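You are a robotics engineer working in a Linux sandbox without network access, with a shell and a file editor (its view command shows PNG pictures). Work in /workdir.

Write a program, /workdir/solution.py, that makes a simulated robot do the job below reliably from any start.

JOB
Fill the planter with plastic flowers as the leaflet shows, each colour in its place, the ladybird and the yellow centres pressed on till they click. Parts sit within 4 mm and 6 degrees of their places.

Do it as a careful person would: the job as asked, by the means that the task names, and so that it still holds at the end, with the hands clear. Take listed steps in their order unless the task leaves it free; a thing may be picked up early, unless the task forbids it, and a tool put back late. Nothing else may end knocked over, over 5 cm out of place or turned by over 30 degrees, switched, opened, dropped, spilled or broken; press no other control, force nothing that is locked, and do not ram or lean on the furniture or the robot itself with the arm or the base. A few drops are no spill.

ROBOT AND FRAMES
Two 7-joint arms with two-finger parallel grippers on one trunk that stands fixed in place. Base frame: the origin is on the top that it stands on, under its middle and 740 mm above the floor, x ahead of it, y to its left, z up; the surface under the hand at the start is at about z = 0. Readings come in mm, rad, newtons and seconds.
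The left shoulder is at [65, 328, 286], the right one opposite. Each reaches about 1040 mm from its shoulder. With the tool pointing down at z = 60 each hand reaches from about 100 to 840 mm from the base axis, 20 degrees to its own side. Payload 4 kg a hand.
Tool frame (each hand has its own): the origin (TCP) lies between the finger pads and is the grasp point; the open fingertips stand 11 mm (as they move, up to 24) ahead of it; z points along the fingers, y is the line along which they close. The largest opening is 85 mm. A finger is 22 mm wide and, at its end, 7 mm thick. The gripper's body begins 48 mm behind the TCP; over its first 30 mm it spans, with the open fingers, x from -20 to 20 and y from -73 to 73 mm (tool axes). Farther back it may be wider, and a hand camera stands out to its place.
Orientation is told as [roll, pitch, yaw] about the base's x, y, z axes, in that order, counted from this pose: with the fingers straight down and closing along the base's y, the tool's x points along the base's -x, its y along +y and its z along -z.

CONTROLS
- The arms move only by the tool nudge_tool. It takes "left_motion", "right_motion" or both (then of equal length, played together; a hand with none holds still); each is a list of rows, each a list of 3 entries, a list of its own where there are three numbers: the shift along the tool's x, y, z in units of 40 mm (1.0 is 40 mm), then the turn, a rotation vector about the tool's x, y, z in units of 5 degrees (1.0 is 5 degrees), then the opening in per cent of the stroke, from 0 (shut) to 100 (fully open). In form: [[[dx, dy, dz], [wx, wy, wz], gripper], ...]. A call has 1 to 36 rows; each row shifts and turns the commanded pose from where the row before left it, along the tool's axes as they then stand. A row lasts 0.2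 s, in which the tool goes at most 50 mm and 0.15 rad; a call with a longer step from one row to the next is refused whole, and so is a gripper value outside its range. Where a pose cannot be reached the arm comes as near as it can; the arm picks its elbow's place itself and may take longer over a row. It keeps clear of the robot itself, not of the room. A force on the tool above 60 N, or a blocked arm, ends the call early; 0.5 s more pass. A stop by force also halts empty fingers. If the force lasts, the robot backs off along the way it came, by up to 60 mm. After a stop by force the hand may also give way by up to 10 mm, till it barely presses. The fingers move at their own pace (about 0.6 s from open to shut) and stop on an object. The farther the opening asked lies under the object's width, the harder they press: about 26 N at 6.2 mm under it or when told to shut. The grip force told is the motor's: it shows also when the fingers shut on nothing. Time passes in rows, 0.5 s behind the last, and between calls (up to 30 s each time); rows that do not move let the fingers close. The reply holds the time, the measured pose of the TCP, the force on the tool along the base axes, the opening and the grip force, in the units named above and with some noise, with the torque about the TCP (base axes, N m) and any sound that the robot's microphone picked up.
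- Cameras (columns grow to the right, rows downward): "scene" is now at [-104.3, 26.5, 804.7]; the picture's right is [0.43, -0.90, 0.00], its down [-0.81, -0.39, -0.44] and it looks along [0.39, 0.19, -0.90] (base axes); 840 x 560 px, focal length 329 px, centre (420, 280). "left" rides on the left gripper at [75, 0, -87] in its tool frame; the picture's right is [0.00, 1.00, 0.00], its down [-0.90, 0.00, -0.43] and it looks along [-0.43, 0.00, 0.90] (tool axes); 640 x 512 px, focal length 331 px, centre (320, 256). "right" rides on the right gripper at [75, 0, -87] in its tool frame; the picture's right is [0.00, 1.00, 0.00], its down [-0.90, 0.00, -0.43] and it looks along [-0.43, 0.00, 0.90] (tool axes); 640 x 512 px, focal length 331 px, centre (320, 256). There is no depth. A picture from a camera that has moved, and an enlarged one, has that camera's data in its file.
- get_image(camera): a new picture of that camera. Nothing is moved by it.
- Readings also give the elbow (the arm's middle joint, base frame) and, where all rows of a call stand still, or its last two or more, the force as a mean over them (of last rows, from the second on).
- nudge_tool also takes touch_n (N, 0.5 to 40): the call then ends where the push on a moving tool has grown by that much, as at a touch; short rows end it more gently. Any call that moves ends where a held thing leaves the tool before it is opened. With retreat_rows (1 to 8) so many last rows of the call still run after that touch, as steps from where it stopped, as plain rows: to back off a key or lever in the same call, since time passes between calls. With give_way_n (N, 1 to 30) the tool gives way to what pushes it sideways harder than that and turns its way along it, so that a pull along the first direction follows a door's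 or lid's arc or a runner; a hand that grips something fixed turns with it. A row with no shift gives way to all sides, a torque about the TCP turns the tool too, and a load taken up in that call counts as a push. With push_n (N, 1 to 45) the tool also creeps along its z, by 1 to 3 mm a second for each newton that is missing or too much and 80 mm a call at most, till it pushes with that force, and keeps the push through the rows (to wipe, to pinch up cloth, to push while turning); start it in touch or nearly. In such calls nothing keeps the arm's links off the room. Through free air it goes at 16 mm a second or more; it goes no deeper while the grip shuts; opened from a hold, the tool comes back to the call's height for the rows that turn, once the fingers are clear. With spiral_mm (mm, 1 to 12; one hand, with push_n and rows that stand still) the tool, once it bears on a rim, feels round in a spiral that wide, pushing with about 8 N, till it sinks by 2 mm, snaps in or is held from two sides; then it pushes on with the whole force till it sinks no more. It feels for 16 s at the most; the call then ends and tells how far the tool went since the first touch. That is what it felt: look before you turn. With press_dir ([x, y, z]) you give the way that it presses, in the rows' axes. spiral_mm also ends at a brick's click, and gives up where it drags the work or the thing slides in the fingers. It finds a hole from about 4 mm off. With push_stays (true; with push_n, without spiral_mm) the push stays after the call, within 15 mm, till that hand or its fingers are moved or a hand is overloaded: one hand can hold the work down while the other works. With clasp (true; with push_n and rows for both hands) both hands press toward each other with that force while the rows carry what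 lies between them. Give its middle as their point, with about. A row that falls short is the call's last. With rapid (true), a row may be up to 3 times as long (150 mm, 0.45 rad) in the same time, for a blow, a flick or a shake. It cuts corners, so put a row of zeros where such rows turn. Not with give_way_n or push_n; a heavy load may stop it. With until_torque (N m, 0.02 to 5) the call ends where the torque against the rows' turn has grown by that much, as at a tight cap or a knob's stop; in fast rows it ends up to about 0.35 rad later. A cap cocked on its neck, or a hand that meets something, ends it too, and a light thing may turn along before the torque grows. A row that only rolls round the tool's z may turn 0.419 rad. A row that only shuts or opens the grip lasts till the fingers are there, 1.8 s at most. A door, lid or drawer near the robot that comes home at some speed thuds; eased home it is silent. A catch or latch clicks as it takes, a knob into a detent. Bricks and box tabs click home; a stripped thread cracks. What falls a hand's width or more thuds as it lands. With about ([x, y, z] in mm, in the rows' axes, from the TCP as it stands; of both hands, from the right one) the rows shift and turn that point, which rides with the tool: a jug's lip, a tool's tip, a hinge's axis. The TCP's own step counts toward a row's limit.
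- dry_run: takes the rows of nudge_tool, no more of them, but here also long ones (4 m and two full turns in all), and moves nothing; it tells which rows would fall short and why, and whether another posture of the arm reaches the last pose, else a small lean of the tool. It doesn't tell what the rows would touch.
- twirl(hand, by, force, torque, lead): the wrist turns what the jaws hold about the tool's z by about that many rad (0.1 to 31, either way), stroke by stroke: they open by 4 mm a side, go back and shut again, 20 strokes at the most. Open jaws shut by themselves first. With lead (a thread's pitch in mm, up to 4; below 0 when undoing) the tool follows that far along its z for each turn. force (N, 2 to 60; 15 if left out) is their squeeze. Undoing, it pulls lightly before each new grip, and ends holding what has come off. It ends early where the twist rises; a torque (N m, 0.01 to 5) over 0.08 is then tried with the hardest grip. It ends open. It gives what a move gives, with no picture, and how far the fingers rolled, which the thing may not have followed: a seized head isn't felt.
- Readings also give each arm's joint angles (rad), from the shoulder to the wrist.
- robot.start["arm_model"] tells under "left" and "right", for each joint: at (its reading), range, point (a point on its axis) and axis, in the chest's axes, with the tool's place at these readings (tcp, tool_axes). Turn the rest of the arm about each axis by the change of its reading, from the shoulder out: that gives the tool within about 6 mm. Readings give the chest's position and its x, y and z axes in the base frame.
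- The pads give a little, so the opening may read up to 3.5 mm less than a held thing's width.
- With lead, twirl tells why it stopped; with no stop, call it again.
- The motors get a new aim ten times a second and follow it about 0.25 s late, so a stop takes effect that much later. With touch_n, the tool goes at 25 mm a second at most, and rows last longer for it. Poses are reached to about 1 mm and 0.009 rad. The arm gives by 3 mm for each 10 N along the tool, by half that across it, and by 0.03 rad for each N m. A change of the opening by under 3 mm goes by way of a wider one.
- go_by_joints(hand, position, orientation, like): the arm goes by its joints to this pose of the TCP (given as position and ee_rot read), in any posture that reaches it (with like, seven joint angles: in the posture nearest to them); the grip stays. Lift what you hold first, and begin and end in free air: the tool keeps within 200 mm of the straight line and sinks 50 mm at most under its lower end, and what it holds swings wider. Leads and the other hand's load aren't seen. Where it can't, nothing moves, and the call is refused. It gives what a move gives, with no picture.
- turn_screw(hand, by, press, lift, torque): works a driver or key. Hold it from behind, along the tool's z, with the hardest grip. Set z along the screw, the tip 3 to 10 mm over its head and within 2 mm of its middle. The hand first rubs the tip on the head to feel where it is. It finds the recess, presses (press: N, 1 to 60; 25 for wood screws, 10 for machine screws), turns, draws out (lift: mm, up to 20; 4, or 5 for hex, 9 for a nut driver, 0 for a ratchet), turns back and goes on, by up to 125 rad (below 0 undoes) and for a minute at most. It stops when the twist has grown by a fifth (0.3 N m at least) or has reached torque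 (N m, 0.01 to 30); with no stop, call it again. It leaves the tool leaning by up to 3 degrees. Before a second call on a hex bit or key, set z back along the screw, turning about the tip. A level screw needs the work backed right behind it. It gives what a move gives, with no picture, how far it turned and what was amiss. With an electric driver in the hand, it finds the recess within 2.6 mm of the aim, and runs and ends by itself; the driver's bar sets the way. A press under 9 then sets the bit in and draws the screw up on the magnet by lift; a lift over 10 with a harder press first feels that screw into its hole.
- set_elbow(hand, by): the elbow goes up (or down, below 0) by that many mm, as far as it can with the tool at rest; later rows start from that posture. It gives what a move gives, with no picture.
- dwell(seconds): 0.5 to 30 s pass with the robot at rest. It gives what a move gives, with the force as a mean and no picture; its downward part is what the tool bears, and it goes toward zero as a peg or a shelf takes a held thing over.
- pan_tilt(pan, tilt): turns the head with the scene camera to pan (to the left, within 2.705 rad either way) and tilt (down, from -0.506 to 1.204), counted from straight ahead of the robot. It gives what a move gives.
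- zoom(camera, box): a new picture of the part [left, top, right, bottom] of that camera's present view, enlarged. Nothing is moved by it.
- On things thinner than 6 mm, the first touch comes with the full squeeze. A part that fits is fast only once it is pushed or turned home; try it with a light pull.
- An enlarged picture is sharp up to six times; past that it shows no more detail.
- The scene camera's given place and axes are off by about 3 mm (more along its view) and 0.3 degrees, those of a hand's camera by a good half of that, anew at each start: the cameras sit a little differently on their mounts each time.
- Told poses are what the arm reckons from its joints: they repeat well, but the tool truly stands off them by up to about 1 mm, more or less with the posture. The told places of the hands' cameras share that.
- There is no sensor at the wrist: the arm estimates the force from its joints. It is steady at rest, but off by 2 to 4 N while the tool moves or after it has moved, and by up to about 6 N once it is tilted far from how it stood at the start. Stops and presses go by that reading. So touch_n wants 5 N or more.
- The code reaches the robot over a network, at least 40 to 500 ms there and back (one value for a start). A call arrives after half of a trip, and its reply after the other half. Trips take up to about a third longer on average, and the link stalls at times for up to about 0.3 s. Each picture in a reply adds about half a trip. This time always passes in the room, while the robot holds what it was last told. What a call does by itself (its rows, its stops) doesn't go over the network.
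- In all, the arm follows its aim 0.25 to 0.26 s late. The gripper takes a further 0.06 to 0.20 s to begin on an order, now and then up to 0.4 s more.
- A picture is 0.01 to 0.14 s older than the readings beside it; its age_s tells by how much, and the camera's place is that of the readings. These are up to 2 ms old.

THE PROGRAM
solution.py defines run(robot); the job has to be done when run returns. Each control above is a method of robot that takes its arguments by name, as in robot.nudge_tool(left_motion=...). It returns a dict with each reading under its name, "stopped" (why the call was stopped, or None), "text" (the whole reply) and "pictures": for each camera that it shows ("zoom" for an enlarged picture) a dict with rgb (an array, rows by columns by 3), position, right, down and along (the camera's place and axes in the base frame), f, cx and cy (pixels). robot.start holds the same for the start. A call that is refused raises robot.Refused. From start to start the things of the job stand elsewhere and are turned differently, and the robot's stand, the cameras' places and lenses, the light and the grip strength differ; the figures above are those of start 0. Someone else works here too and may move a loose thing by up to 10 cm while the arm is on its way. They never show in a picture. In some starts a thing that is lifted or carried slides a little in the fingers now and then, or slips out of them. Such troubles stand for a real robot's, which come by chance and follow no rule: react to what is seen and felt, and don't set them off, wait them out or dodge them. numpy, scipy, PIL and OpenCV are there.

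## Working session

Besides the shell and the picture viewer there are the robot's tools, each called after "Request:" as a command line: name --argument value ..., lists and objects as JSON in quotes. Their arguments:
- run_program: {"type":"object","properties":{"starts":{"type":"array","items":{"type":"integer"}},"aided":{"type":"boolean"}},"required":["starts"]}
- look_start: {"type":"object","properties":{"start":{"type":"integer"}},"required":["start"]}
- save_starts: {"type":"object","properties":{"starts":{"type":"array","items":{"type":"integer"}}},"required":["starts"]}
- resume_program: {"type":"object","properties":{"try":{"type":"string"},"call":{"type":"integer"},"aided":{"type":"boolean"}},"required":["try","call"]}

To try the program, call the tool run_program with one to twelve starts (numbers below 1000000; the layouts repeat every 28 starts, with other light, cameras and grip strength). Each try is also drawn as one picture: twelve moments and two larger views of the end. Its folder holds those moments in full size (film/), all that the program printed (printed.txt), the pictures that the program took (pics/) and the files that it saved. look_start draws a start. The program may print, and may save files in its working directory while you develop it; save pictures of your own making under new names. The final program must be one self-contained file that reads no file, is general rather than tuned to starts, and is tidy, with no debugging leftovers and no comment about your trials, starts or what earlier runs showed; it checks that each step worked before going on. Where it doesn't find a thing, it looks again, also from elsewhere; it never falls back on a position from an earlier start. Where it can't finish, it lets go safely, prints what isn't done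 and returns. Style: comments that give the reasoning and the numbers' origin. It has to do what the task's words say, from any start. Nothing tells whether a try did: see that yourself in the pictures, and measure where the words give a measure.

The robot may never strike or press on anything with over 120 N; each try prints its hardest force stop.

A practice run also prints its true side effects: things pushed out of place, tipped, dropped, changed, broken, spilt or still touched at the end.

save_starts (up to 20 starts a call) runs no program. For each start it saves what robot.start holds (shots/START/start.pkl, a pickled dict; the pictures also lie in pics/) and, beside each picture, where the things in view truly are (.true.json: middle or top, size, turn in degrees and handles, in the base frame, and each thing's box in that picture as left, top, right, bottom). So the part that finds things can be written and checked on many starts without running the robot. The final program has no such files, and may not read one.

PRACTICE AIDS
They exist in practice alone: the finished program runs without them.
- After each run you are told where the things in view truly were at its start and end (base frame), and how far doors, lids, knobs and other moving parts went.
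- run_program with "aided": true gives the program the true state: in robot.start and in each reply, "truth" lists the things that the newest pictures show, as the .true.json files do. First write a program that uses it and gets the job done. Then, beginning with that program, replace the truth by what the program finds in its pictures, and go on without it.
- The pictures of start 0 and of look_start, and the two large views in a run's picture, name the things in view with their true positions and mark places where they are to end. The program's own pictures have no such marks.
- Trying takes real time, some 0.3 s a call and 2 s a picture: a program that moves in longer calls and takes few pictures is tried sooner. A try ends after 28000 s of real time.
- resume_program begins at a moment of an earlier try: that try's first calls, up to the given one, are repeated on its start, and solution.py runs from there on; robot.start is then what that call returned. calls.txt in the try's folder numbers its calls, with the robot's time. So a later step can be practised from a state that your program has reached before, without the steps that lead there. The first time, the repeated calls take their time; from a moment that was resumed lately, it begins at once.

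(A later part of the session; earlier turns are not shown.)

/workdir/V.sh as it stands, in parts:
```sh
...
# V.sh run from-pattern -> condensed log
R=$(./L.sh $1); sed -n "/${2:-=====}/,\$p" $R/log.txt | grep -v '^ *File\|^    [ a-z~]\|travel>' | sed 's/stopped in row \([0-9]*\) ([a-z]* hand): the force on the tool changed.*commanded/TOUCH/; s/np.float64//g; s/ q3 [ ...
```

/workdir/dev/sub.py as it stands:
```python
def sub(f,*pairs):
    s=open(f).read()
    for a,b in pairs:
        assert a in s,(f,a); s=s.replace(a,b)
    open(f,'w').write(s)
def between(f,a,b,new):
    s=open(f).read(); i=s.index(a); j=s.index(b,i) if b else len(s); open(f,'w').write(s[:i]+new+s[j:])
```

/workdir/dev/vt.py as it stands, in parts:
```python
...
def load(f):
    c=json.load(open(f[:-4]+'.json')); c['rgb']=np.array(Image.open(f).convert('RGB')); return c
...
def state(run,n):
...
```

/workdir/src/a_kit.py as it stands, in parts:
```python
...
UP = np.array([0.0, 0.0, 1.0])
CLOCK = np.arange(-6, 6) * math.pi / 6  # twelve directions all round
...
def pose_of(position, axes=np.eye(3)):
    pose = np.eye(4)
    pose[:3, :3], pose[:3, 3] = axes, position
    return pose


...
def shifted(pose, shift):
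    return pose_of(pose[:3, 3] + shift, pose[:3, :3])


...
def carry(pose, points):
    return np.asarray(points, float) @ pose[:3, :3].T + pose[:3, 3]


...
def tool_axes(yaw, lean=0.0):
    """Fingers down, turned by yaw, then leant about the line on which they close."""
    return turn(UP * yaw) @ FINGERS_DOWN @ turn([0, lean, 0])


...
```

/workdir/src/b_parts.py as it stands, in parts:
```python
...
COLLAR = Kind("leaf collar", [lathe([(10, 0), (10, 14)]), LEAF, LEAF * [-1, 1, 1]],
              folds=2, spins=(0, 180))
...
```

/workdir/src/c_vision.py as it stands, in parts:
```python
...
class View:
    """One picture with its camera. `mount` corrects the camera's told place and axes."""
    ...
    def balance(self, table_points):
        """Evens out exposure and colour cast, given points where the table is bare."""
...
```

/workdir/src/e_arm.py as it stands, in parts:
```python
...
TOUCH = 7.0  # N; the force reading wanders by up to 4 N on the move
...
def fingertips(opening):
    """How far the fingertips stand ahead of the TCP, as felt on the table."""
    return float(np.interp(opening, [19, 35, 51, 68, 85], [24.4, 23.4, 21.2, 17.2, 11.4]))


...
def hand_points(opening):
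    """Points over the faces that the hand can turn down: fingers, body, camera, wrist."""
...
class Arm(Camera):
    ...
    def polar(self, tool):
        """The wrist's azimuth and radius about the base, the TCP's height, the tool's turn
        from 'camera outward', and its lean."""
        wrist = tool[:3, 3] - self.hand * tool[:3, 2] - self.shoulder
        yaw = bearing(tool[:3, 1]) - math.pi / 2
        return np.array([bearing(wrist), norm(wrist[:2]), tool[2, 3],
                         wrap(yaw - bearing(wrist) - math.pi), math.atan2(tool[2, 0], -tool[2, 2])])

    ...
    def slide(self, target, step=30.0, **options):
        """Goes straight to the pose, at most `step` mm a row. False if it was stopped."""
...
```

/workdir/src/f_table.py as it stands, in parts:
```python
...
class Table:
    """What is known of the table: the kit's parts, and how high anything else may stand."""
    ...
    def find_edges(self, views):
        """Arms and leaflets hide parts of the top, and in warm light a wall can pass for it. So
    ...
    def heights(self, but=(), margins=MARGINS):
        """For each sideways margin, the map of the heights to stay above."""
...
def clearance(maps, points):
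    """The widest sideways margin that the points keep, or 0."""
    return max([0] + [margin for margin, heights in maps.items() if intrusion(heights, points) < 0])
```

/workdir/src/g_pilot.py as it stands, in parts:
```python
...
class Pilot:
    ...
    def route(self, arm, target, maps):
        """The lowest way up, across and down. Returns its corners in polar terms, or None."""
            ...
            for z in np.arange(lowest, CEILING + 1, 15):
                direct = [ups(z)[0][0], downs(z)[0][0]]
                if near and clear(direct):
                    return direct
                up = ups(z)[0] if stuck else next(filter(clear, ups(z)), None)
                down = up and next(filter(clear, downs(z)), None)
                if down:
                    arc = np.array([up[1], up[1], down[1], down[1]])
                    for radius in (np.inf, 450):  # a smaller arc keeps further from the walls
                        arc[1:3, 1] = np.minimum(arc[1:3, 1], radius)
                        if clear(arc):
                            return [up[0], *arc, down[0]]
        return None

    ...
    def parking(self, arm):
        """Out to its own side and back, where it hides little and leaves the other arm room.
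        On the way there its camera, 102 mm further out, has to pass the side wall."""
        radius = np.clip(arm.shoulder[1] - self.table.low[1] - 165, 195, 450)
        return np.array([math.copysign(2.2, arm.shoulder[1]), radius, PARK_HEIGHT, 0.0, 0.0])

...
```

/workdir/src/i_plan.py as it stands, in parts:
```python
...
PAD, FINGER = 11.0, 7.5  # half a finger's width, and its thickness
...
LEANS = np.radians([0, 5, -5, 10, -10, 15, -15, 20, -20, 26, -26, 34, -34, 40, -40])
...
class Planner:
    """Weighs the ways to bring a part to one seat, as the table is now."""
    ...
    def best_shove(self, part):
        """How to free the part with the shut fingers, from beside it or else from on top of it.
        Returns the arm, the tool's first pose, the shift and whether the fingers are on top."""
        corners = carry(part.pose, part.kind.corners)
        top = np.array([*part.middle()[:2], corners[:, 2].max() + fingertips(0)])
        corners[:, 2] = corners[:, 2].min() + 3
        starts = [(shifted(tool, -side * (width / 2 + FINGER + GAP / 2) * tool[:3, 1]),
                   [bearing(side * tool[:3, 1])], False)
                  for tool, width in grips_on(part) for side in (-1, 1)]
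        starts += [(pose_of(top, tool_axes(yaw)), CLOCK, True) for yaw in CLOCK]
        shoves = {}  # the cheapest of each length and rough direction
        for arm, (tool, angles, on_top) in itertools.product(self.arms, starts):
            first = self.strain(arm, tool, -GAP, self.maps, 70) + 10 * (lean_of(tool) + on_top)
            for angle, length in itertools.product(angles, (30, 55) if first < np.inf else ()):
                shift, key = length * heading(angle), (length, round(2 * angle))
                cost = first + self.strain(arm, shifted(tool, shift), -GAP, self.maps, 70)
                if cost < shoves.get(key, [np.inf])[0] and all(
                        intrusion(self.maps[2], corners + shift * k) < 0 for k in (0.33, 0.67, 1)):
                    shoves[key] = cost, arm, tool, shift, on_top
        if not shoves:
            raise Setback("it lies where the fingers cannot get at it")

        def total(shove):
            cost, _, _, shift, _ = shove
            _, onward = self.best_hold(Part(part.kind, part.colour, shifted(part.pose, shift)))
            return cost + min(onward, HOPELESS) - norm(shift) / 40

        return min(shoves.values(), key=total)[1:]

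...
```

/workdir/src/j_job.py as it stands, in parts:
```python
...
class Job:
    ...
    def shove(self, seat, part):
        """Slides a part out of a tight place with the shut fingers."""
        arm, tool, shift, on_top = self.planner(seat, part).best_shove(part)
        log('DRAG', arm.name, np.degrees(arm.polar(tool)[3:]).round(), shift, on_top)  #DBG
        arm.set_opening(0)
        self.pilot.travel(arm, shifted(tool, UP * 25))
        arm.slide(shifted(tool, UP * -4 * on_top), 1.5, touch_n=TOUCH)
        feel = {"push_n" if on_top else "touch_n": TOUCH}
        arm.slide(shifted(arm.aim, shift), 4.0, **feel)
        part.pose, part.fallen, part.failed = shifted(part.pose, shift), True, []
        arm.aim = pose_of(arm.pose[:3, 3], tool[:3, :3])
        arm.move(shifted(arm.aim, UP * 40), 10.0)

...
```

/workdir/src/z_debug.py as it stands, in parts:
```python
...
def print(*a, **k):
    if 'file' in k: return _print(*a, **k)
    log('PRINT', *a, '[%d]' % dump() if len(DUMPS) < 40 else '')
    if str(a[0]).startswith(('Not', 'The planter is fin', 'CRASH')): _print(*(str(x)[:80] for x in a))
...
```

```bash
cd /workdir && python3 - <<'E'
exec(open('/workdir/dev/sub.py').read())
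sub('src/i_plan.py',("corners[:, 2].max() + fingertips(0)])","corners[:, 2].max()])"),
('''        starts += [(pose_of(top, tool_axes(yaw)), CLOCK, True) for yaw in CLOCK]
''','''        for yaw, lean in itertools.product(np.arange(24) * math.pi / 12, LEANS[:9]):
            axes, tip = tool_axes(yaw, lean), [-np.sign(lean) * PAD / 2, 0, fingertips(0)]
            starts.append((pose_of(top - axes @ tip, axes), CLOCK, True))
'''))
sub('src/j_job.py',('''        feel = {"push_n" if on_top else "touch_n": TOUCH}
        arm.slide(shifted(arm.aim, shift), 4.0, **feel)
''','''        if on_top:
            arm.slide(shifted(arm.aim, shift), 4.0, push_n=TOUCH, press_dir=(-tool[2, :3]).tolist())
        else:
            arm.slide(shifted(arm.aim, shift), 4.0, touch_n=TOUCH)
'''))
sub('src/g_pilot.py',("for radius in (np.inf, 450):  # a smaller arc keeps further from the walls","for radius in (np.inf, self.parking(arm)[1]):  # the smaller clears the walls"))
E
cat > dev/t8.py <<'E'
exec(open('/workdir/dev/vt.py').read())
j=state('031_start7',1)
fs=sorted(glob.glob('runs/018_start17/pics/*scene.png'))[1:3]; print(fs)
t=Table(j.arms); vs=[View(load(f)) for f in fs]
for v in vs: v.balance(t.bare)
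t.find_edges(vs); print(t.low,t.high,len(t.bare)*2/t.ceiling.size)
t=j.table; p=[p for p in t.parts if p.kind is COLLAR][0]
pl=Planner(j.arms,t,t.seats[8],p); t0=time.time()
a,tool,shift,top=pl.best_shove(p); print(a.name,np.degrees(a.polar(tool)[3:]),shift,top,time.time()-t0, clearance(pl.maps,carry(tool,hand_points(0))))
a.width=0; print(np.array(j.pilot.route(a,shifted(tool,UP*25),t.heights())))
E
python3 dev/t8.py;  sed -n '/===== yellow centre of flower 1 1/,/===== purple/p' runs/031_start6/log.txt | sed 's/np.float64//g; s/stopped in row \([0-9]*\) ([a-z]* hand): the force on the tool changed.*commanded/TOUCH/' | grep  'left the\|^[^ ]\|in hand' | cut -c1-150 | head -70
```

```text
['runs/018_start17/pics/005_scene.png', 'runs/018_start17/pics/007_scene.png']
[ -60. -712.] [ 800. 1088.] 0.32886363636363636
left [ 95.43 -20.  ] [-27.5   47.63   0.  ] True 0.530125617980957 6
[[ -0.16 523.   157.3    1.44   0.  ]
 [ -0.16 522.47 157.3    1.44   0.  ]
 [ -0.16 522.47 157.3    1.44   0.  ]
 [ -0.23 518.21 157.3    1.6    0.  ]
 [ -0.23 518.21 157.3    1.6    0.  ]
 [ -0.03 504.4  157.3    1.6   -0.35]]
===== yellow centre of flower 1 1 cpu 133 real 1095
#213 sight centre [465.78 -98.17   0.1 ] yaw 0.0 tilt 0.0 share 1.00
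choose left [-103.    0.] cost 1.2
#214 sight centre [465.59 -98.41   0.17] yaw 0.0 tilt 0.0 share 1.00
grip [-0.04  0.   26.43] 17.6
#215 hold centre [465.34 -97.93   0.13] yaw -0.0 tilt 0.0 share 0.97
  . l 1351.8 attempt>put>travel>follow>swing [295.4, -33.2, 223.5] [-0.003, -0.002, 0.97] F [-0.5, 0.2, 0.1] w 0.0 24.9 q3 -0.005 stopped (left hand):
PRINT The yellow centre of flower 1: the left arm did not arrive (stopped (left hand): the held thing left the tool; the commanded pose is now the mea
===== yellow centre of flower 1 2 cpu 136 real 1117
DROPPED [295.72 -33.34 197.07] yaw 25.7 tilt 0.4
#216 scan lost centre [ 211.11 -170.32   13.  ] yaw 177.3 tilt 180.0 share 1.00
PRINT The yellow centre of flower 1: there is nowhere to look at it from. [12]
===== yellow centre of flower 1 3 cpu 143 real 1140
#217 examine centre [ 209.34 -171.64   12.99] yaw -177.9 tilt 180.0 share 1.00
#218 examine centre [ 209.34 -171.64   12.99] yaw -177.9 tilt 180.0 share 1.00
choose left [-103.   52.] cost 123.3
grip [-3.43  0.   16.07] 17.6
#219 hold centre [ 208.94 -171.41   12.83] yaw -177.9 tilt 180.0 share 0.97
===== yellow centre of flower 1 4 cpu 147 real 1169
SET DOWN [ 173.5 -172.     9. ] yaw 90.0 tilt 90.0 [-84. -30.]
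#220 examine centre [ 172.17 -171.33    8.98] yaw -0.6 tilt 90.0 share 1.00
#221 examine centre [ 172.17 -171.33    8.98] yaw -0.6 tilt 90.0 share 1.00
choose left [-130.   67.] cost 52.8
grip [-4.19 -0.   22.68] 17.2
#222 hold centre [ 171.71 -170.76    8.83] yaw -176.2 tilt 90.2 share 1.00
===== yellow centre of flower 1 5 cpu 151 real 1216
SET DOWN [ 244. -108.    0.] yaw 120.1 tilt 0.0 [  6. -23.]
  . l 1502.0 attempt>unload>travel>follow>swing [191.7, -170.9, 202.4] [-0.005, 1.169, -0.014] F [-1.0, 0.1, 0.3] w 0.0 25.3 q3 -0.073 stopped (left h
PRINT The yellow centre of flower 1: the left arm did not arrive (stopped (left hand): the held thing left the tool; the commanded pose is now the mea
===== yellow centre of flower 1 6 cpu 152 real 1220
DROPPED [ 172.27 -170.94  189.68] yaw -179.7 tilt 90.0
#223 scan lost centre [ 257.77 -457.25   14.14] yaw -19.6 tilt 147.5 share 0.00
#224 scan lost centre [ 258.53 -458.69   13.43] yaw -59.7 tilt 142.9 share 0.00
#225 scan yellow centre [ 259.33 -459.12    0.04] yaw 0.0 tilt 0.0 share 0.51
#226 scan lost centre [ 261.29 -456.25    9.  ] yaw 159.0 tilt 90.0 share 0.00
#227 scan lost centre [ 289.91 -665.22    9.  ] yaw -155.8 tilt 90.0 share 0.56
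#228 scan yellow centre [ 258.89 -459.32    0.02] yaw 0.0 tilt 0.0 share 0.46
#229 scan yellow centre [ 283.14 -660.61   -0.03] yaw 0.0 tilt 0.0 share 0.56
#230 scan lost centre [ 233.41 -430.47    9.  ] yaw -13.2 tilt 90.0 share 0.00
#231 scan lost centre [ 243.54 -432.72    9.  ] yaw 165.8 tilt 90.0 share 0.00
#232 scan lost centre [365.55 755.48  13.  ] yaw -179.8 tilt 180.0 share 0.00
#233 scan yellow centre [ 259.82 -459.64    0.02] yaw 0.0 tilt 0.0 share 0.48
#234 scan yellow centre [384.77 728.26  -0.09] yaw 0.0 tilt 0.0 share 0.68
#235 scan lost centre [ 233.41 -428.92    9.  ] yaw -11.0 tilt 90.0 share 0.00
#236 scan yellow centre [ 258.89 -457.93    0.03] yaw 0.0 tilt 0.0 share 0.41
lookout left [343.32  20.19 340.  ]
#237 scan lost centre [ 392.61 -440.94    9.  ] yaw 0.2 tilt 90.0 share 0.86
PRINT The yellow centre of flower 1: there is nowhere to look at it from. [14]
===== yellow centre of flower 1 7 cpu 178 real 1296
PRINT The yellow centre of flower 1: there is nowhere to look at it from. [15]
===== yellow centre of flower 1 8 cpu 184 real 1302
#238 sight centre [ 317.92 -234.78   -0.02] yaw 0.0 tilt 0.0 share 1.00
choose left [50.  0.] cost 1.2
#239 sight centre [ 317.76 -234.79   -0.02] yaw 0.0 tilt 0.0 share 1.00
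grip [ 0.22  0.   27.02] 18.0
#240 hold centre [ 317.32 -234.42   -0.43] yaw -0.0 tilt 0.0 share 1.00
#241 hold centre [108.73  64.54 181.41] yaw -52.7 tilt 0.2 share 1.00
   in hand [-0.12  0.02 -0.15] yaw -0.0 tilt 0.0 slid 0.2 share 1.00 18.0
#242 planter  [273.79  15.73   0.  ] yaw -8.0 tilt 0.0 share 1.00
#243 tip tall stem [155.96  42.16  12.  ] yaw 0.0 tilt 0.0 share 1.00
#244 hold centre [155.82  41.17 161.88] yaw -52.8 tilt 0.1 share 1.00
   in hand [ 0.08 -0.01  0.05] yaw -0.0 tilt 0.0 slid 0.3 share 1.00 18.0
lowered: short -0.1  snap  [0.1 0.5]
#245 placed centre [155.91  42.21 149.17] yaw -8.0 tilt 0.0 share 1.00
===== purple head of flower 3 1 cpu 187 real 1339
```

```bash
cd /workdir && F='s/np.float64//g; s/stopped in row \([0-9]*\) ([a-z]* hand): the force on the tool changed.*commanded/TOUCH/'; grep -B4 'planter has been moved' runs/031_start6/log.txt | grep '^#' | cut -c1-120;  grep -B14 'planter has been moved' runs/031_start6/log.txt | grep '^#' | cut -c1-120; sed -n '/===== yellow centre of flower 5 1/,/flower 5 3/p' runs/031_start6/log.txt | grep 'examine \|sight ' | cut -c1-120 | head -5; echo; sed -n '/===== teal leaf collar of flower 3 1/,/flower 3 2/p' runs/031_start12/log.txt | sed "$F" | grep -v '^  \. ' | cut -c1-110 | uniq | head -24; echo;  sed -n '/===== purple head of flower 3 2/,/flower 3 3/p' runs/031_start27/log.txt | sed "$F" | grep -v '^  \. ' | cut -c1-110 | head -24
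```

```text
#156 planter  [275.82  16.85   0.  ] yaw -7.8 tilt 0.0 share 0.96
#153 hold head [150.05  59.96 181.92] yaw -8.0 tilt 0.4 share 0.93
#154 planter  [273.62  16.59   0.  ] yaw -7.7 tilt 0.0 share 0.00
#155 planter  [273.62  16.59   0.  ] yaw -7.7 tilt 0.0 share 0.00
#156 planter  [275.82  16.85   0.  ] yaw -7.8 tilt 0.0 share 0.96
#272 examine centre [ 347.33 -446.52    9.  ] yaw 32.0 tilt 90.0 share 0.00
#273 examine centre [ 347.33 -446.52    9.  ] yaw 32.0 tilt 90.0 share 0.00
#545 examine centre [ 254.06 -473.29    9.  ] yaw 76.6 tilt 90.0 share 0.00
#546 examine centre [ 254.06 -473.29    9.  ] yaw 76.6 tilt 90.0 share 0.00
#557 examine centre [ 262.86 -448.81   -0.  ] yaw -1.4 tilt 0.0 share 0.00

===== teal leaf collar of flower 3 1 cpu 52 real 412
#91 sight leaf collar [446.24 342.55  -0.11] yaw 39.5 tilt 0.0 share 0.99
choose right [-23.  15.] cost 6.0
#92 sight leaf collar [446.57 342.82  -0.21] yaw 39.5 tilt 0.0 share 0.98
grip [ 5.53  0.   30.59] 20.3
#93 hold leaf collar [446.45 343.11  -1.2 ] yaw 38.8 tilt 0.5 share 0.97
#94 hold leaf collar [346.12  24.36 181.52] yaw 89.9 tilt 2.0 share 1.00
   in hand [1.56 0.06 0.59] yaw 0.3 tilt 1.2 slid 1.9 share 1.00 20.3
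#95 planter  [298.91  60.21   0.  ] yaw -90.1 tilt 0.0 share 1.00
#96 tip tall stem [308.76  60.28  12.  ] yaw 0.0 tilt 0.0 share 1.00
#97 hold leaf collar [307.84  60.71 160.42] yaw 89.9 tilt 0.8 share 1.00
   in hand [1.41 0.02 0.46] yaw 0.4 tilt 1.2 slid 0.2 share 1.00 20.3
lowered: short 67.4  touch [0.7 0.2]
lowered: short 67.2  touch [-0.4 -0.4]
lowered: short 67.6  touch [0.5 1.5]
lowered: short 67.3  touch [ 0.1 -1. ]
lowered: short 67.5  touch [0.3 0.2]
lowered: short 67.2  touch [-0.8 -0.4]
lowered: short 67.5  touch [ 0.6 -0.3]
lowered: short 55.6  touch [-1.5  0.5]
lowered: short 55.6  touch [-0.1  2.2]
lowered: short 55.9  touch [0.6 1.4]
lowered: short 55.9  touch [1.5 0.1]
lowered: short 56.1  touch [ 1.1 -1.1]

===== purple head of flower 3 2 cpu 89 real 854
DROPPED [249.98 168.6  182.34] yaw 0.8 tilt 0.4
   fallen [((1.72), 0, 0), ((1.67), 180, 0), ((1.61), 9, -1), ((1.46), 8, -3)] overlap 0.93
#162 scan lost head [325.6  246.04  -0.  ] yaw 3.7 tilt 0.0 share 0.79
   fallen [((1.65), 0, 0), ((1.53), 180, 0), ((1.42), 3, -1), ((1.25), 177, -4)] overlap 0.83
#163 examine head [327.28 245.06  -0.  ] yaw 3.4 tilt 0.0 share 0.82
#164 examine head [327.28 245.06  -0.  ] yaw 3.4 tilt 0.0 share 0.82
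#165 sight head [327.01 245.04  -0.13] yaw 3.4 tilt 0.0 share 0.84
choose right [28.  0.] cost 0.0
#166 sight head [327.49 245.02  -0.59] yaw 3.0 tilt 0.0 share 0.79
grip [-0.05 -1.53 24.09] 47.6
#167 hold head [328.42 242.51  -2.12] yaw 1.8 tilt 1.0 share 0.83
#168 hold head [202.76  61.9  181.96] yaw -1.1 tilt 0.5 share 0.81
   in hand [0.15 1.32 1.08] yaw -0.2 tilt 1.1 slid 2.2 share 0.81 47.6
#169 planter  [203.33  92.93   0.  ] yaw -0.9 tilt 0.0 share 1.00
#170 tip tall stem [203.7  102.04  12.  ] yaw 0.0 tilt 0.0 share 1.00
#171 hold head [203.16  95.11 163.45] yaw -5.8 tilt 2.8 share 0.75
   in hand [-0.43 -3.31  3.96] yaw -4.9 tilt 1.5 slid 7.5 share 0.75 46.9
#172 hold head [203.8   99.84 161.07] yaw -0.9 tilt 0.9 share 0.78
   in hand [-0.49 -3.41  3.82] yaw -4.7 tilt 1.3 slid 0.3 share 0.78 46.9
lowered: short 24.1  touch [ 0.3 -0.4]
lowered: short 24.3  touch [0.5 0.4]
lowered: short 24.6  touch [-0.3  1.4]
lowered: short 24.5  touch [-0.  -0.9]
```

```bash
cd /workdir && ./build.sh && wc -l src/*.py && cat S.sh build.sh
```

```text
   114 src/a_kit.py
   143 src/b_parts.py
   249 src/c_vision.py
   276 src/d_find.py
   258 src/e_arm.py
   143 src/f_table.py
   153 src/g_pilot.py
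   320 src/h_scout.py
   235 src/i_plan.py
   404 src/j_job.py
    55 src/z_debug.py
  2350 total
#!/bin/bash
# S.sh [NNN] -> event summary of all tries of the newest (or given) run
N=${1:-$(ls runs | tail -1 | cut -c1-3)}
for d in runs/${N}_*; do echo "== $d $(grep 'real time' $d/log.txt | cut -c1-14)"; grep 'PRINT\|DROPPED\|CORRECT\|SET DOWN\|DRAG\|REFUSED' $d/log.txt | uniq -c | cut -c6-130 | sed 's/PRINT The //' | head -${2:-24}; done; date
#!/bin/bash
# ./build.sh -> solution.py with logging; ./build.sh final -> clean
cd /workdir
if [ "$1" = final ]; then cat src/[a-y]_*.py | grep -v '#DBG' > solution.py; else cat src/[a-z]_*.py $1 > solution.py; fi
python3 -m py_compile solution.py
```

```bash
cd /workdir && cat src/j_job.py
```

```text
# ---------------------------------------------------------------- the job

PRESSES = (10, 14, 19, 25)  # N; the gentlest that snaps a cap on leaves it least strained
# A part that catches stands 7 mm high or more; the grip's height is known to about 3 mm.
HEIGHT_SLACK = 4.5
TURN_SLACK = math.radians(3.5)  # the job allows 6 degrees, and the pictures are good to one
PECKS = np.vstack([np.zeros(3), lathe([(0.9, 0)], sides=6)[[0, 3, 1, 4, 2, 5]],
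                   lathe([(1.6, 0)], sides=8)])  # a lead-in takes a part from about 0.7 mm off
ATTEMPTS = 24


class Job:
    def __init__(self, robot):
        self.arms = [Arm(robot, "left"), Arm(robot, "right")]
        self.table = Table(self.arms)
        self.pilot = Pilot(self.arms, self.table)
        self.scout = Scout(robot, self.pilot)
        self.setbacks = Setback, robot.Refused
        self.bound_for = self.first_grip = self.first_fit = self.first_width = None

    def planner(self, seat, part):
        return Planner(self.arms, self.table, seat, part)

    # ------------------------------------------------------------ picking up

    def approach(self, seat, part):
        """Looks at the part and at what is round it from above."""
        hold, _ = self.planner(seat, part).best_hold(part)
        if hold is None:
            arm = min(self.arms, key=lambda a: norm(a.shoulder - part.middle())
                      + 300 * sum(other.arm is a for other in part.failed))
            hold = Hold(arm, upright(part.middle(), bearing(part.middle() - arm.shoulder)), STROKE)
        arm, yaw = hold.arm, yaw_of(hold.tool) + math.pi
        part.failed.append(hold)  # until it has worked
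        if part.fallen:
            self.scout.examine(arm, part)
        self.pilot.hover(arm, carry(part.pose, part.kind.handles[0].mean(axis=0)), yaw)
        part.failed.pop()
        if is_upright(part.pose):
            self.scout.sight(arm, part, 14)
        self.scout.scan(arm, self.scout.look(arm))

    def shove(self, seat, part):
        """Slides a part out of a tight place with the shut fingers."""
        arm, tool, shift, on_top = self.planner(seat, part).best_shove(part)
        log('DRAG', arm.name, np.degrees(arm.polar(tool)[3:]).round(), shift, on_top)  #DBG
        arm.set_opening(0)
        self.pilot.travel(arm, shifted(tool, UP * 25))
        arm.slide(shifted(tool, UP * -4 * on_top), 1.5, touch_n=TOUCH)
        if on_top:
            arm.slide(shifted(arm.aim, shift), 4.0, push_n=TOUCH, press_dir=(-tool[2, :3]).tolist())
        else:
            arm.slide(shifted(arm.aim, shift), 4.0, touch_n=TOUCH)
        part.pose, part.fallen, part.failed = shifted(part.pose, shift), True, []
        arm.aim = pose_of(arm.pose[:3, 3], tool[:3, :3])
        arm.move(shifted(arm.aim, UP * 40), 10.0)

    def grasp(self, seat, part):
        """Closes the fingers on the part where it is. Returns the arm."""
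        kind = part.kind
        hold, cost = self.planner(seat, part).best_hold(part)
        if cost > HOPELESS:
            if not seat.filled:
                self.shove(seat, part)
            raise Setback("the fingers could not get at it")
        arm, tool, width = hold
        log('choose', hold.arm.name, np.degrees(hold.arm.polar(hold.tool)[3:]).round(), 'cost %.1f' % cost)  #DBG
        part.failed.append(hold)
        grip = inverse(tool) @ part.pose
        fingers = carry(tool, hand_points(round(width + GAP)))[:, 2].min()
        hover = UP * (carry(part.pose, kind.corners)[:, 2].max() - fingers + 18)
        arm.set_opening(width + GAP)
        self.pilot.travel(arm, shifted(tool, hover))
        if is_upright(part.pose) and not seat.filled:
            self.scout.sight(arm, part, 8)
            tool = part.pose @ inverse(grip)
            arm.move(shifted(tool, hover))
        if not arm.slide(tool, 5.0, touch_n=TOUCH) and arm.pose[2, 3] > tool[2, 3] + 2:
            raise Setback("the fingers met something")
        arm.set_opening(0)
        if abs(arm.width + 1 - width) > 4.5:
            arm.set_opening(width + GAP)
            part.fallen = True
            raise Setback("the fingers did not get hold of it")
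        part.failed.pop()
        if part in self.table.parts:
            self.table.parts.remove(part)
        arm.part, arm.grip, self.bound_for = part, inverse(arm.pose) @ part.pose, seat
        arm.grip[1, 3] = grip[1, 3]  # the closing fingers centre it
        log('grip', arm.grip[:3, 3], arm.width)  #DBG
        self.first_grip, self.first_fit, self.first_width = arm.grip, arm.grip, arm.width
        if kind not in STEMS:
            # The closing fingers may turn it, but they do not lift or tip it.
            self.first_fit, _ = self.fit_in_hand(arm)
            spin = yaw_of(inverse(arm.grip) @ self.first_fit) if is_upright(part.pose) else 0.0
            arm.grip = self.first_grip = arm.grip @ upright([0, 0, 0], spin)
            arm.grip[1, 3] = self.first_fit[1, 3]
        return arm

    def fit_in_hand(self, arm):
        """The held part's pose in the tool's frame, as the hand camera shows it."""
        kind, colour = arm.part.kind, arm.part.colour
        view = self.scout.look(arm, carry(arm.pose @ self.first_grip, kind.corners), 10)
        guess = view.tool @ self.first_grip
        closing, axis = view.tool[:3, 1], guess[:3, 2]
        axes = np.column_stack([np.cross(closing, axis), closing, axis])
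        doubt = [0.3, 0.5, 4, 0.01, 0.06, 0] if kind in STEMS else [1, 0.5, 2, 0.01, 0.03, 0.15]
        held_at = np.clip(carry(inverse(self.first_grip), UP * 15)[2], 0, kind.height)
        fits = []
        for spin in (0, 0.25, -0.25, 0.5, -0.5) if kind.folds > 1 else [0]:
            fits.append(refine([view], kind, colour, guess @ upright([0, 0, 0], spin), doubt,
                               reach=6.0, axes=axes, pivot=UP * held_at))
            if fits[-1][1] > 0.9:
                break
        pose, share = max(fits, key=lambda result: result[1])
        if kind is LADYBIRD:
            pose, _ = face_ladybird(view, pose)
        log_fit('hold', view, kind, pose, share)  #DBG
        return inverse(view.tool) @ pose, share

    def check_hold(self, arm):
        """Follows the part if it slides in the fingers; returns how far it has since the last
        check. Only the change from the first picture counts, so errors of the model cancel."""
        if arm.has_dropped():
            raise Setback("it slipped out of the fingers")
        kind = arm.part.kind
        seen, share = self.fit_in_hand(arm)
        if share < kind.trust or abs(arm.width - self.first_width) > 3.5:
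            arm.part.fallen = True
            raise Setback("it is no longer between the pads")
        before, arm.grip = arm.grip, seen @ inverse(self.first_fit) @ self.first_grip
        slid = np.linalg.norm(carry(arm.grip, kind.corners) - carry(before, kind.corners), axis=1)
        change = inverse(self.first_grip) @ arm.grip
        log('   in hand', pp(change), 'slid %.1f share %.2f' % (slid.max(), share), arm.width)  #DBG
        # A turn about its own axis leaves it held as well as before.
        if kind not in STEMS and norm(change[:3, 3]) + 20 * tilt_of(change) > 6:
            arm.part.fallen = True
            raise Setback("it has slid too far in the fingers")
        return slid.max()

    # ------------------------------------------------------------ setting down

    def release(self, arm):
        part, arm.part = arm.part, None
        part.pose = arm.pose @ arm.grip
        arm.set_opening(arm.width + GAP)
        return part

    def unload(self, arm):
        """Sets down what the hand holds, or looks for it if it has slipped out."""
        seat = self.bound_for
        if arm.part and arm.stopped:
            arm.rest(3)  # lets emptied fingers close
        if arm.has_dropped():
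            part = self.release(arm)
            log('DROPPED', pp(part.pose))  #DBG
            if apart(part.pose, self.table.planter @ seat.place) < 4:
                seat.filled = True  # most likely, and it is inspected next
                return
            self.scout.lose(part)
            self.pilot.hover(arm, part.middle() * [1, 1, 0], yaw_of(arm.pose) + math.pi, 300)
            self.scout.scan(arm, self.scout.look(arm))
        elif arm.part:
            tool, rest = self.planner(seat, arm.part).best_rest(arm)
            log('SET DOWN', pp(rest), np.degrees(arm.polar(tool)[3:]).round())  #DBG
            self.pilot.travel(arm, shifted(tool, UP * 20))
            arm.slide(shifted(tool, UP * -0.5), 2.5, touch_n=TOUCH)
            part = self.release(arm)
            part.fallen |= not is_upright(part.pose)
            part.pose = rest
            self.table.enter(part)
            arm.move(shifted(arm.aim, UP * 60), 10.0)

    # ------------------------------------------------------------ fitting

    def sight_seat(self, arm, seat):
        """Where the hole, the peg or the stem's tip is, seen past the part in the hand."""
        planter = self.table.planter
        entry = carry(planter @ seat.place, UP * seat.depth)
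        view = self.scout.look(arm, entry, 20)
        view.hide(seat.kind.pieces, view.tool @ arm.grip)
        if seat.kind in STEMS:
            place = spot_dark(view, HOLE, carry(planter, HOLES[seat.hole]), 9)
            log_fit('hole', view, HOLE, upright(entry if place is None else place), place is not None)  #DBG
        elif seat.kind is LADYBIRD:
            place = spot_dark(view, PEG, carry(planter, PEG_AT), 9)
            log_fit('peg', view, PEG, upright(entry if place is None else place), place is not None)  #DBG
        else:
            # A stem leans by up to a degree in its hole, so only its top tells where to aim.
            stem = seat.stem
            above = stem.height - (6 if seat.kind is CENTRE else 26)
            pose, _ = locate(view, view.colour("greenish"), stem.pieces,
                             upright(entry - UP * stem.height), 9, grain=0.8, above=above)
            pose, share = refine([view], stem, "green", pose, [2, 2, 0, 0, 0, 0], reach=1.5,
                                 above=max(above, stem.height - 12), spacing=0.4)
            log_fit('tip', view, stem, pose, share)  #DBG
            place = pose[:3, 3] if share > TRUST else None
        if place is None:
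            raise Setback("its seat cannot be made out")
        return np.array([*place[:2], entry[2] - seat.depth])

    def seated_tool(self, arm, seat, yaw):
        """The tool's pose with the part that it holds in its seat."""
        return self.table.planter @ seat.place @ upright([0, 0, 0], yaw) @ inverse(arm.grip)

    def put(self, arm, seat):
        """Carries the part to its seat, aims it by sight and pushes it home. Returns False,
        still holding it, if it cannot be seated as it is held."""
        for _ in range(4):
            planner, planter = self.planner(seat, arm.part), self.table.planter
            cost, yaw = planner.at_seat(arm, arm.grip, arm.width)
            if cost == np.inf:
                return False
            tool = planner.viewpoint(arm, self.seated_tool(arm, seat, yaw))
            above = shifted(tool, UP * max(OVER_FLOWERS - seat.kind.bottom(tool @ arm.grip), 0))
            seat.failed.append(Hold(arm, tool, arm.width))
            if not self.pilot.route(arm, above, self.table.heights()):
                continue
            self.pilot.travel(arm, above)
            slid = self.check_hold(arm)
            self.scout.track_planter(arm)
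            moved = np.abs(carry(planter, HOLES) - carry(self.table.planter, HOLES)).max()
            if slid < 4 and moved < 10:
                break
            seat.failed.pop()
        else:
            return False
        arm.move(tool)
        offset = self.sight_seat(arm, seat) - (self.table.planter @ seat.place)[:3, 3]
        for _ in range(3):
            home = shifted(self.seated_tool(arm, seat, yaw), offset)
            if apart(home, arm.pose) > 10:  # across first, then down between the flowers
                arm.move(shifted(home, UP * (arm.aim[2, 3] - home[2, 3])))
            arm.settle(shifted(home, UP * (seat.depth + 6)), arm.grip[:3, 3])
            if self.check_hold(arm) < 1.0:
                break
        self.push_home(arm, seat, home)
        seat.failed.pop()
        return True

    def push_home(self, arm, seat, home):
        """Lowers the tool to this pose, feeling for the way in, and lets go there."""
        def short():
            return arm.pose[2, 3] - home[2, 3]

        def lower():
            arm.slide(shifted(arm.aim, UP * (home[2, 3] - 1 - arm.aim[2, 3])), 2.5, touch_n=TOUCH)
            log('lowered: short %.1f' % short(), arm.sounds, 'touch' * bool(arm.stopped), (arm.pose[:3, :3].T @ ((arm.pose - home)[:3, 3] * [1, 1, 0])).round(1)[:2])  #DBG
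            return short() < HEIGHT_SLACK or snapped() or arm.has_dropped()

        def press(force, **options):
            arm.rest(4, push_n=force, press_dir=(-arm.pose[2, :3]).tolist(), **options)
            arm.aim = pose_of(arm.pose[:3, 3], arm.aim[:3, :3])
            log('pressed', force, options, 'short %.1f' % short(), arm.sounds)  #DBG

        def snapped():
            return arm.sounds.rfind("snap") > arm.sounds.rfind("pop")

        arm.sounds = "snap" * seat.home
        # Friction holds a part that lands on a lead-in or on a stem's shoulder, and a loose stem
        # follows any rubbing on it. So the part is lifted off and tried a little to one side.
        for aside in PECKS:
            if lower():
                break
            arm.aim = pose_of(arm.pose[:3, 3], arm.aim[:3, :3])
            arm.slide(shifted(home, aside + UP * (short() + 4)), 2.0)
        else:
            press(8, spiral_mm=4)
            if not lower():
                arm.move(shifted(arm.aim, UP * (seat.depth + 25 - short())), 5.0)
                seat.filled = seat.home = False
                raise Setback("it would not go in")
        for force in PRESSES if seat.kind in SNAPS else ():
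            if not snapped() and not arm.has_dropped():
                press(force)
        self.release(arm)
        seat.filled, seat.home = True, seat.kind not in SNAPS or snapped()
        arm.move(shifted(arm.aim, UP * {COLLAR: 20, TALL: 70, SHORT: 70}.get(seat.kind, 45)), 10.0)

    def inspect(self, arm, seat):
        """Measures the seated part from where the hand is, and returns it."""
        table = self.table
        kind, goal = seat.kind, table.planter @ seat.place
        view = self.scout.look(arm, carry(goal, kind.corners), 14)
        if kind in (COLLAR, HEAD):
            view.hide([lathe([(4.5, kind.height), (4.5, seat.depth)])], goal)
        for other in table.seats:
            if other.filled and other.place[2, 3] >= seat.place[2, 3] + kind.height:
                view.hidden |= view.cover(other.kind.pieces, table.planter @ other.place, 2)
        pose, trust = spot(view, kind, seat.colour, goal, 9)
        log_fit('placed', view, kind, pose, trust)  #DBG
        log('   off', pp(inverse(goal) @ pose), 'trust %.2f' % trust)  #DBG
        if trust < kind.trust:
            seat.unseen += 1
            if seat.unseen % 3 == 0:  # it has been sought from both sides
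                later = table.seats[table.seats.index(seat) + 1:]
                if any(other.filled and other.hole == seat.hole for other in later):
                    seat.attempts = ATTEMPTS  # it cannot have left, so it is only hidden
                else:
                    seat.filled = seat.home = False
                    self.scout.lose(Part(kind, seat.colour, goal))
            raise Setback("it is not to be seen in its seat")
        twist = wrap(yaw_of(pose) - yaw_of(goal), 2 * math.pi / kind.folds) if kind.folds else 0.0
        seat.unseen, seat.checked = 0, seat.home and abs(twist) < TURN_SLACK
        return Part(kind, seat.colour, pose)

    def correct(self, seat, part):
        """Grips the part again in its seat, turns it true and pushes it home."""
        log('CORRECT', seat)  #DBG
        arm = self.grasp(seat, part)
        tools = [self.seated_tool(arm, seat, yaw) for yaw in seat.kind.alike()]
        tool = min(tools, key=lambda pose: norm(pose[:3, :3] - arm.pose[:3, :3]))
        if seat.kind.folds:
            arm.slide(shifted(tool, (arm.pose @ arm.grip - tool @ arm.grip)[:3, 3]))
        self.push_home(arm, seat, shifted(arm.aim, UP * (tool[2, 3] - arm.aim[2, 3])))
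        return arm

    # ------------------------------------------------------------ the whole job

    def attempt(self, seat):
        """One go at the seat, from whatever state the last one left."""
        for arm in self.arms:
            self.unload(arm)
        if seat.filled:
            top = carry(self.table.planter @ seat.place, UP * seat.kind.height)
            arm = min(self.arms, key=lambda a: (not a.calibrated,
                                                norm(a.shoulder - top) + 250 * a.parked))
            yaw = yaw_of(self.table.planter) + math.pi * (seat.looks + 0.5)
            seat.looks += 1
            self.pilot.hover(arm, top, yaw, 120, aside=70 * (seat.kind is COLLAR))
            self.scout.track_planter(arm)
        else:
            part = self.scout.find(seat)
            self.approach(seat, part)
            arm = self.grasp(seat, part)
            arm.move(shifted(arm.aim, UP * (55 if part.kind in STEMS else 30)), 12.0)
            if not ((is_upright(part.pose) or part.kind in STEMS) and self.put(arm, seat)):
                return  # the next attempt sets it down where it can be gripped better
        part = self.inspect(arm, seat)
        if not seat.checked:
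            self.inspect(self.correct(seat, part), seat)

    def prepare(self):
        """Finds the kit and calibrates the hand cameras. Returns whether the work can begin."""
        for retry in range(4):
            try:
                if not any(arm.parked for arm in self.arms):
                    self.scout.clear_view()
                self.scout.survey()
                log_table(self)  #DBG
                for arm in self.arms:
                    if not arm.calibrated:
                        self.scout.calibrate(arm, retry)
                break
            except self.setbacks as setback:
                print(f"Getting ready: {setback}.")
                self.arms.reverse()  # one arm's trouble must not hold up the other
        return self.table.planter is not None and any(arm.calibrated for arm in self.arms)

    def work_through(self):
        """Always works on the first seat that is not known to be right. It stops at one that
        stays empty, since the later steps build on the earlier ones."""
        while True:
            seat = next((seat for seat in self.table.seats
                         if not seat.checked and (seat.attempts < ATTEMPTS or not seat.home)), None)
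            if seat is None or seat.attempts >= ATTEMPTS:
                return
            seat.attempts += 1
            log('=====', seat, seat.attempts, 'cpu %.0f real %.0f' % (time.process_time(), time.time() - T0))  #DBG
            try:
                self.attempt(seat)
            except self.setbacks as setback:
                print(f"The {seat}: {setback}.")

    def doubt_turns(self):
        """Collars and heads sit loose on their stems, so a knock may have turned them."""
        for seat in self.table.seats:
            if seat.kind.folds:
                seat.checked = False

    def finish(self):
        """Sets down anything still held, takes the hands clear and tells what is left."""
        for arm, _ in itertools.product(self.arms, range(3)):
            try:
                self.unload(arm)
                self.pilot.park(arm)
            except self.setbacks as setback:
                print(f"Clearing the {arm.name} hand: {setback}.")
        left = [str(seat) for seat in self.table.seats if not seat.checked]
        if left or not self.table.seats:
            print("Not done:", ", ".join(left) or "the whole kit")
        else:
            print("The planter is finished.")
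        log_end(self)  #DBG


def run(robot):
    job = Job(robot)
    if job.prepare():
        job.work_through()
        if all(seat.home for seat in job.table.seats):
            job.doubt_turns()
            job.work_through()
    job.finish()
```

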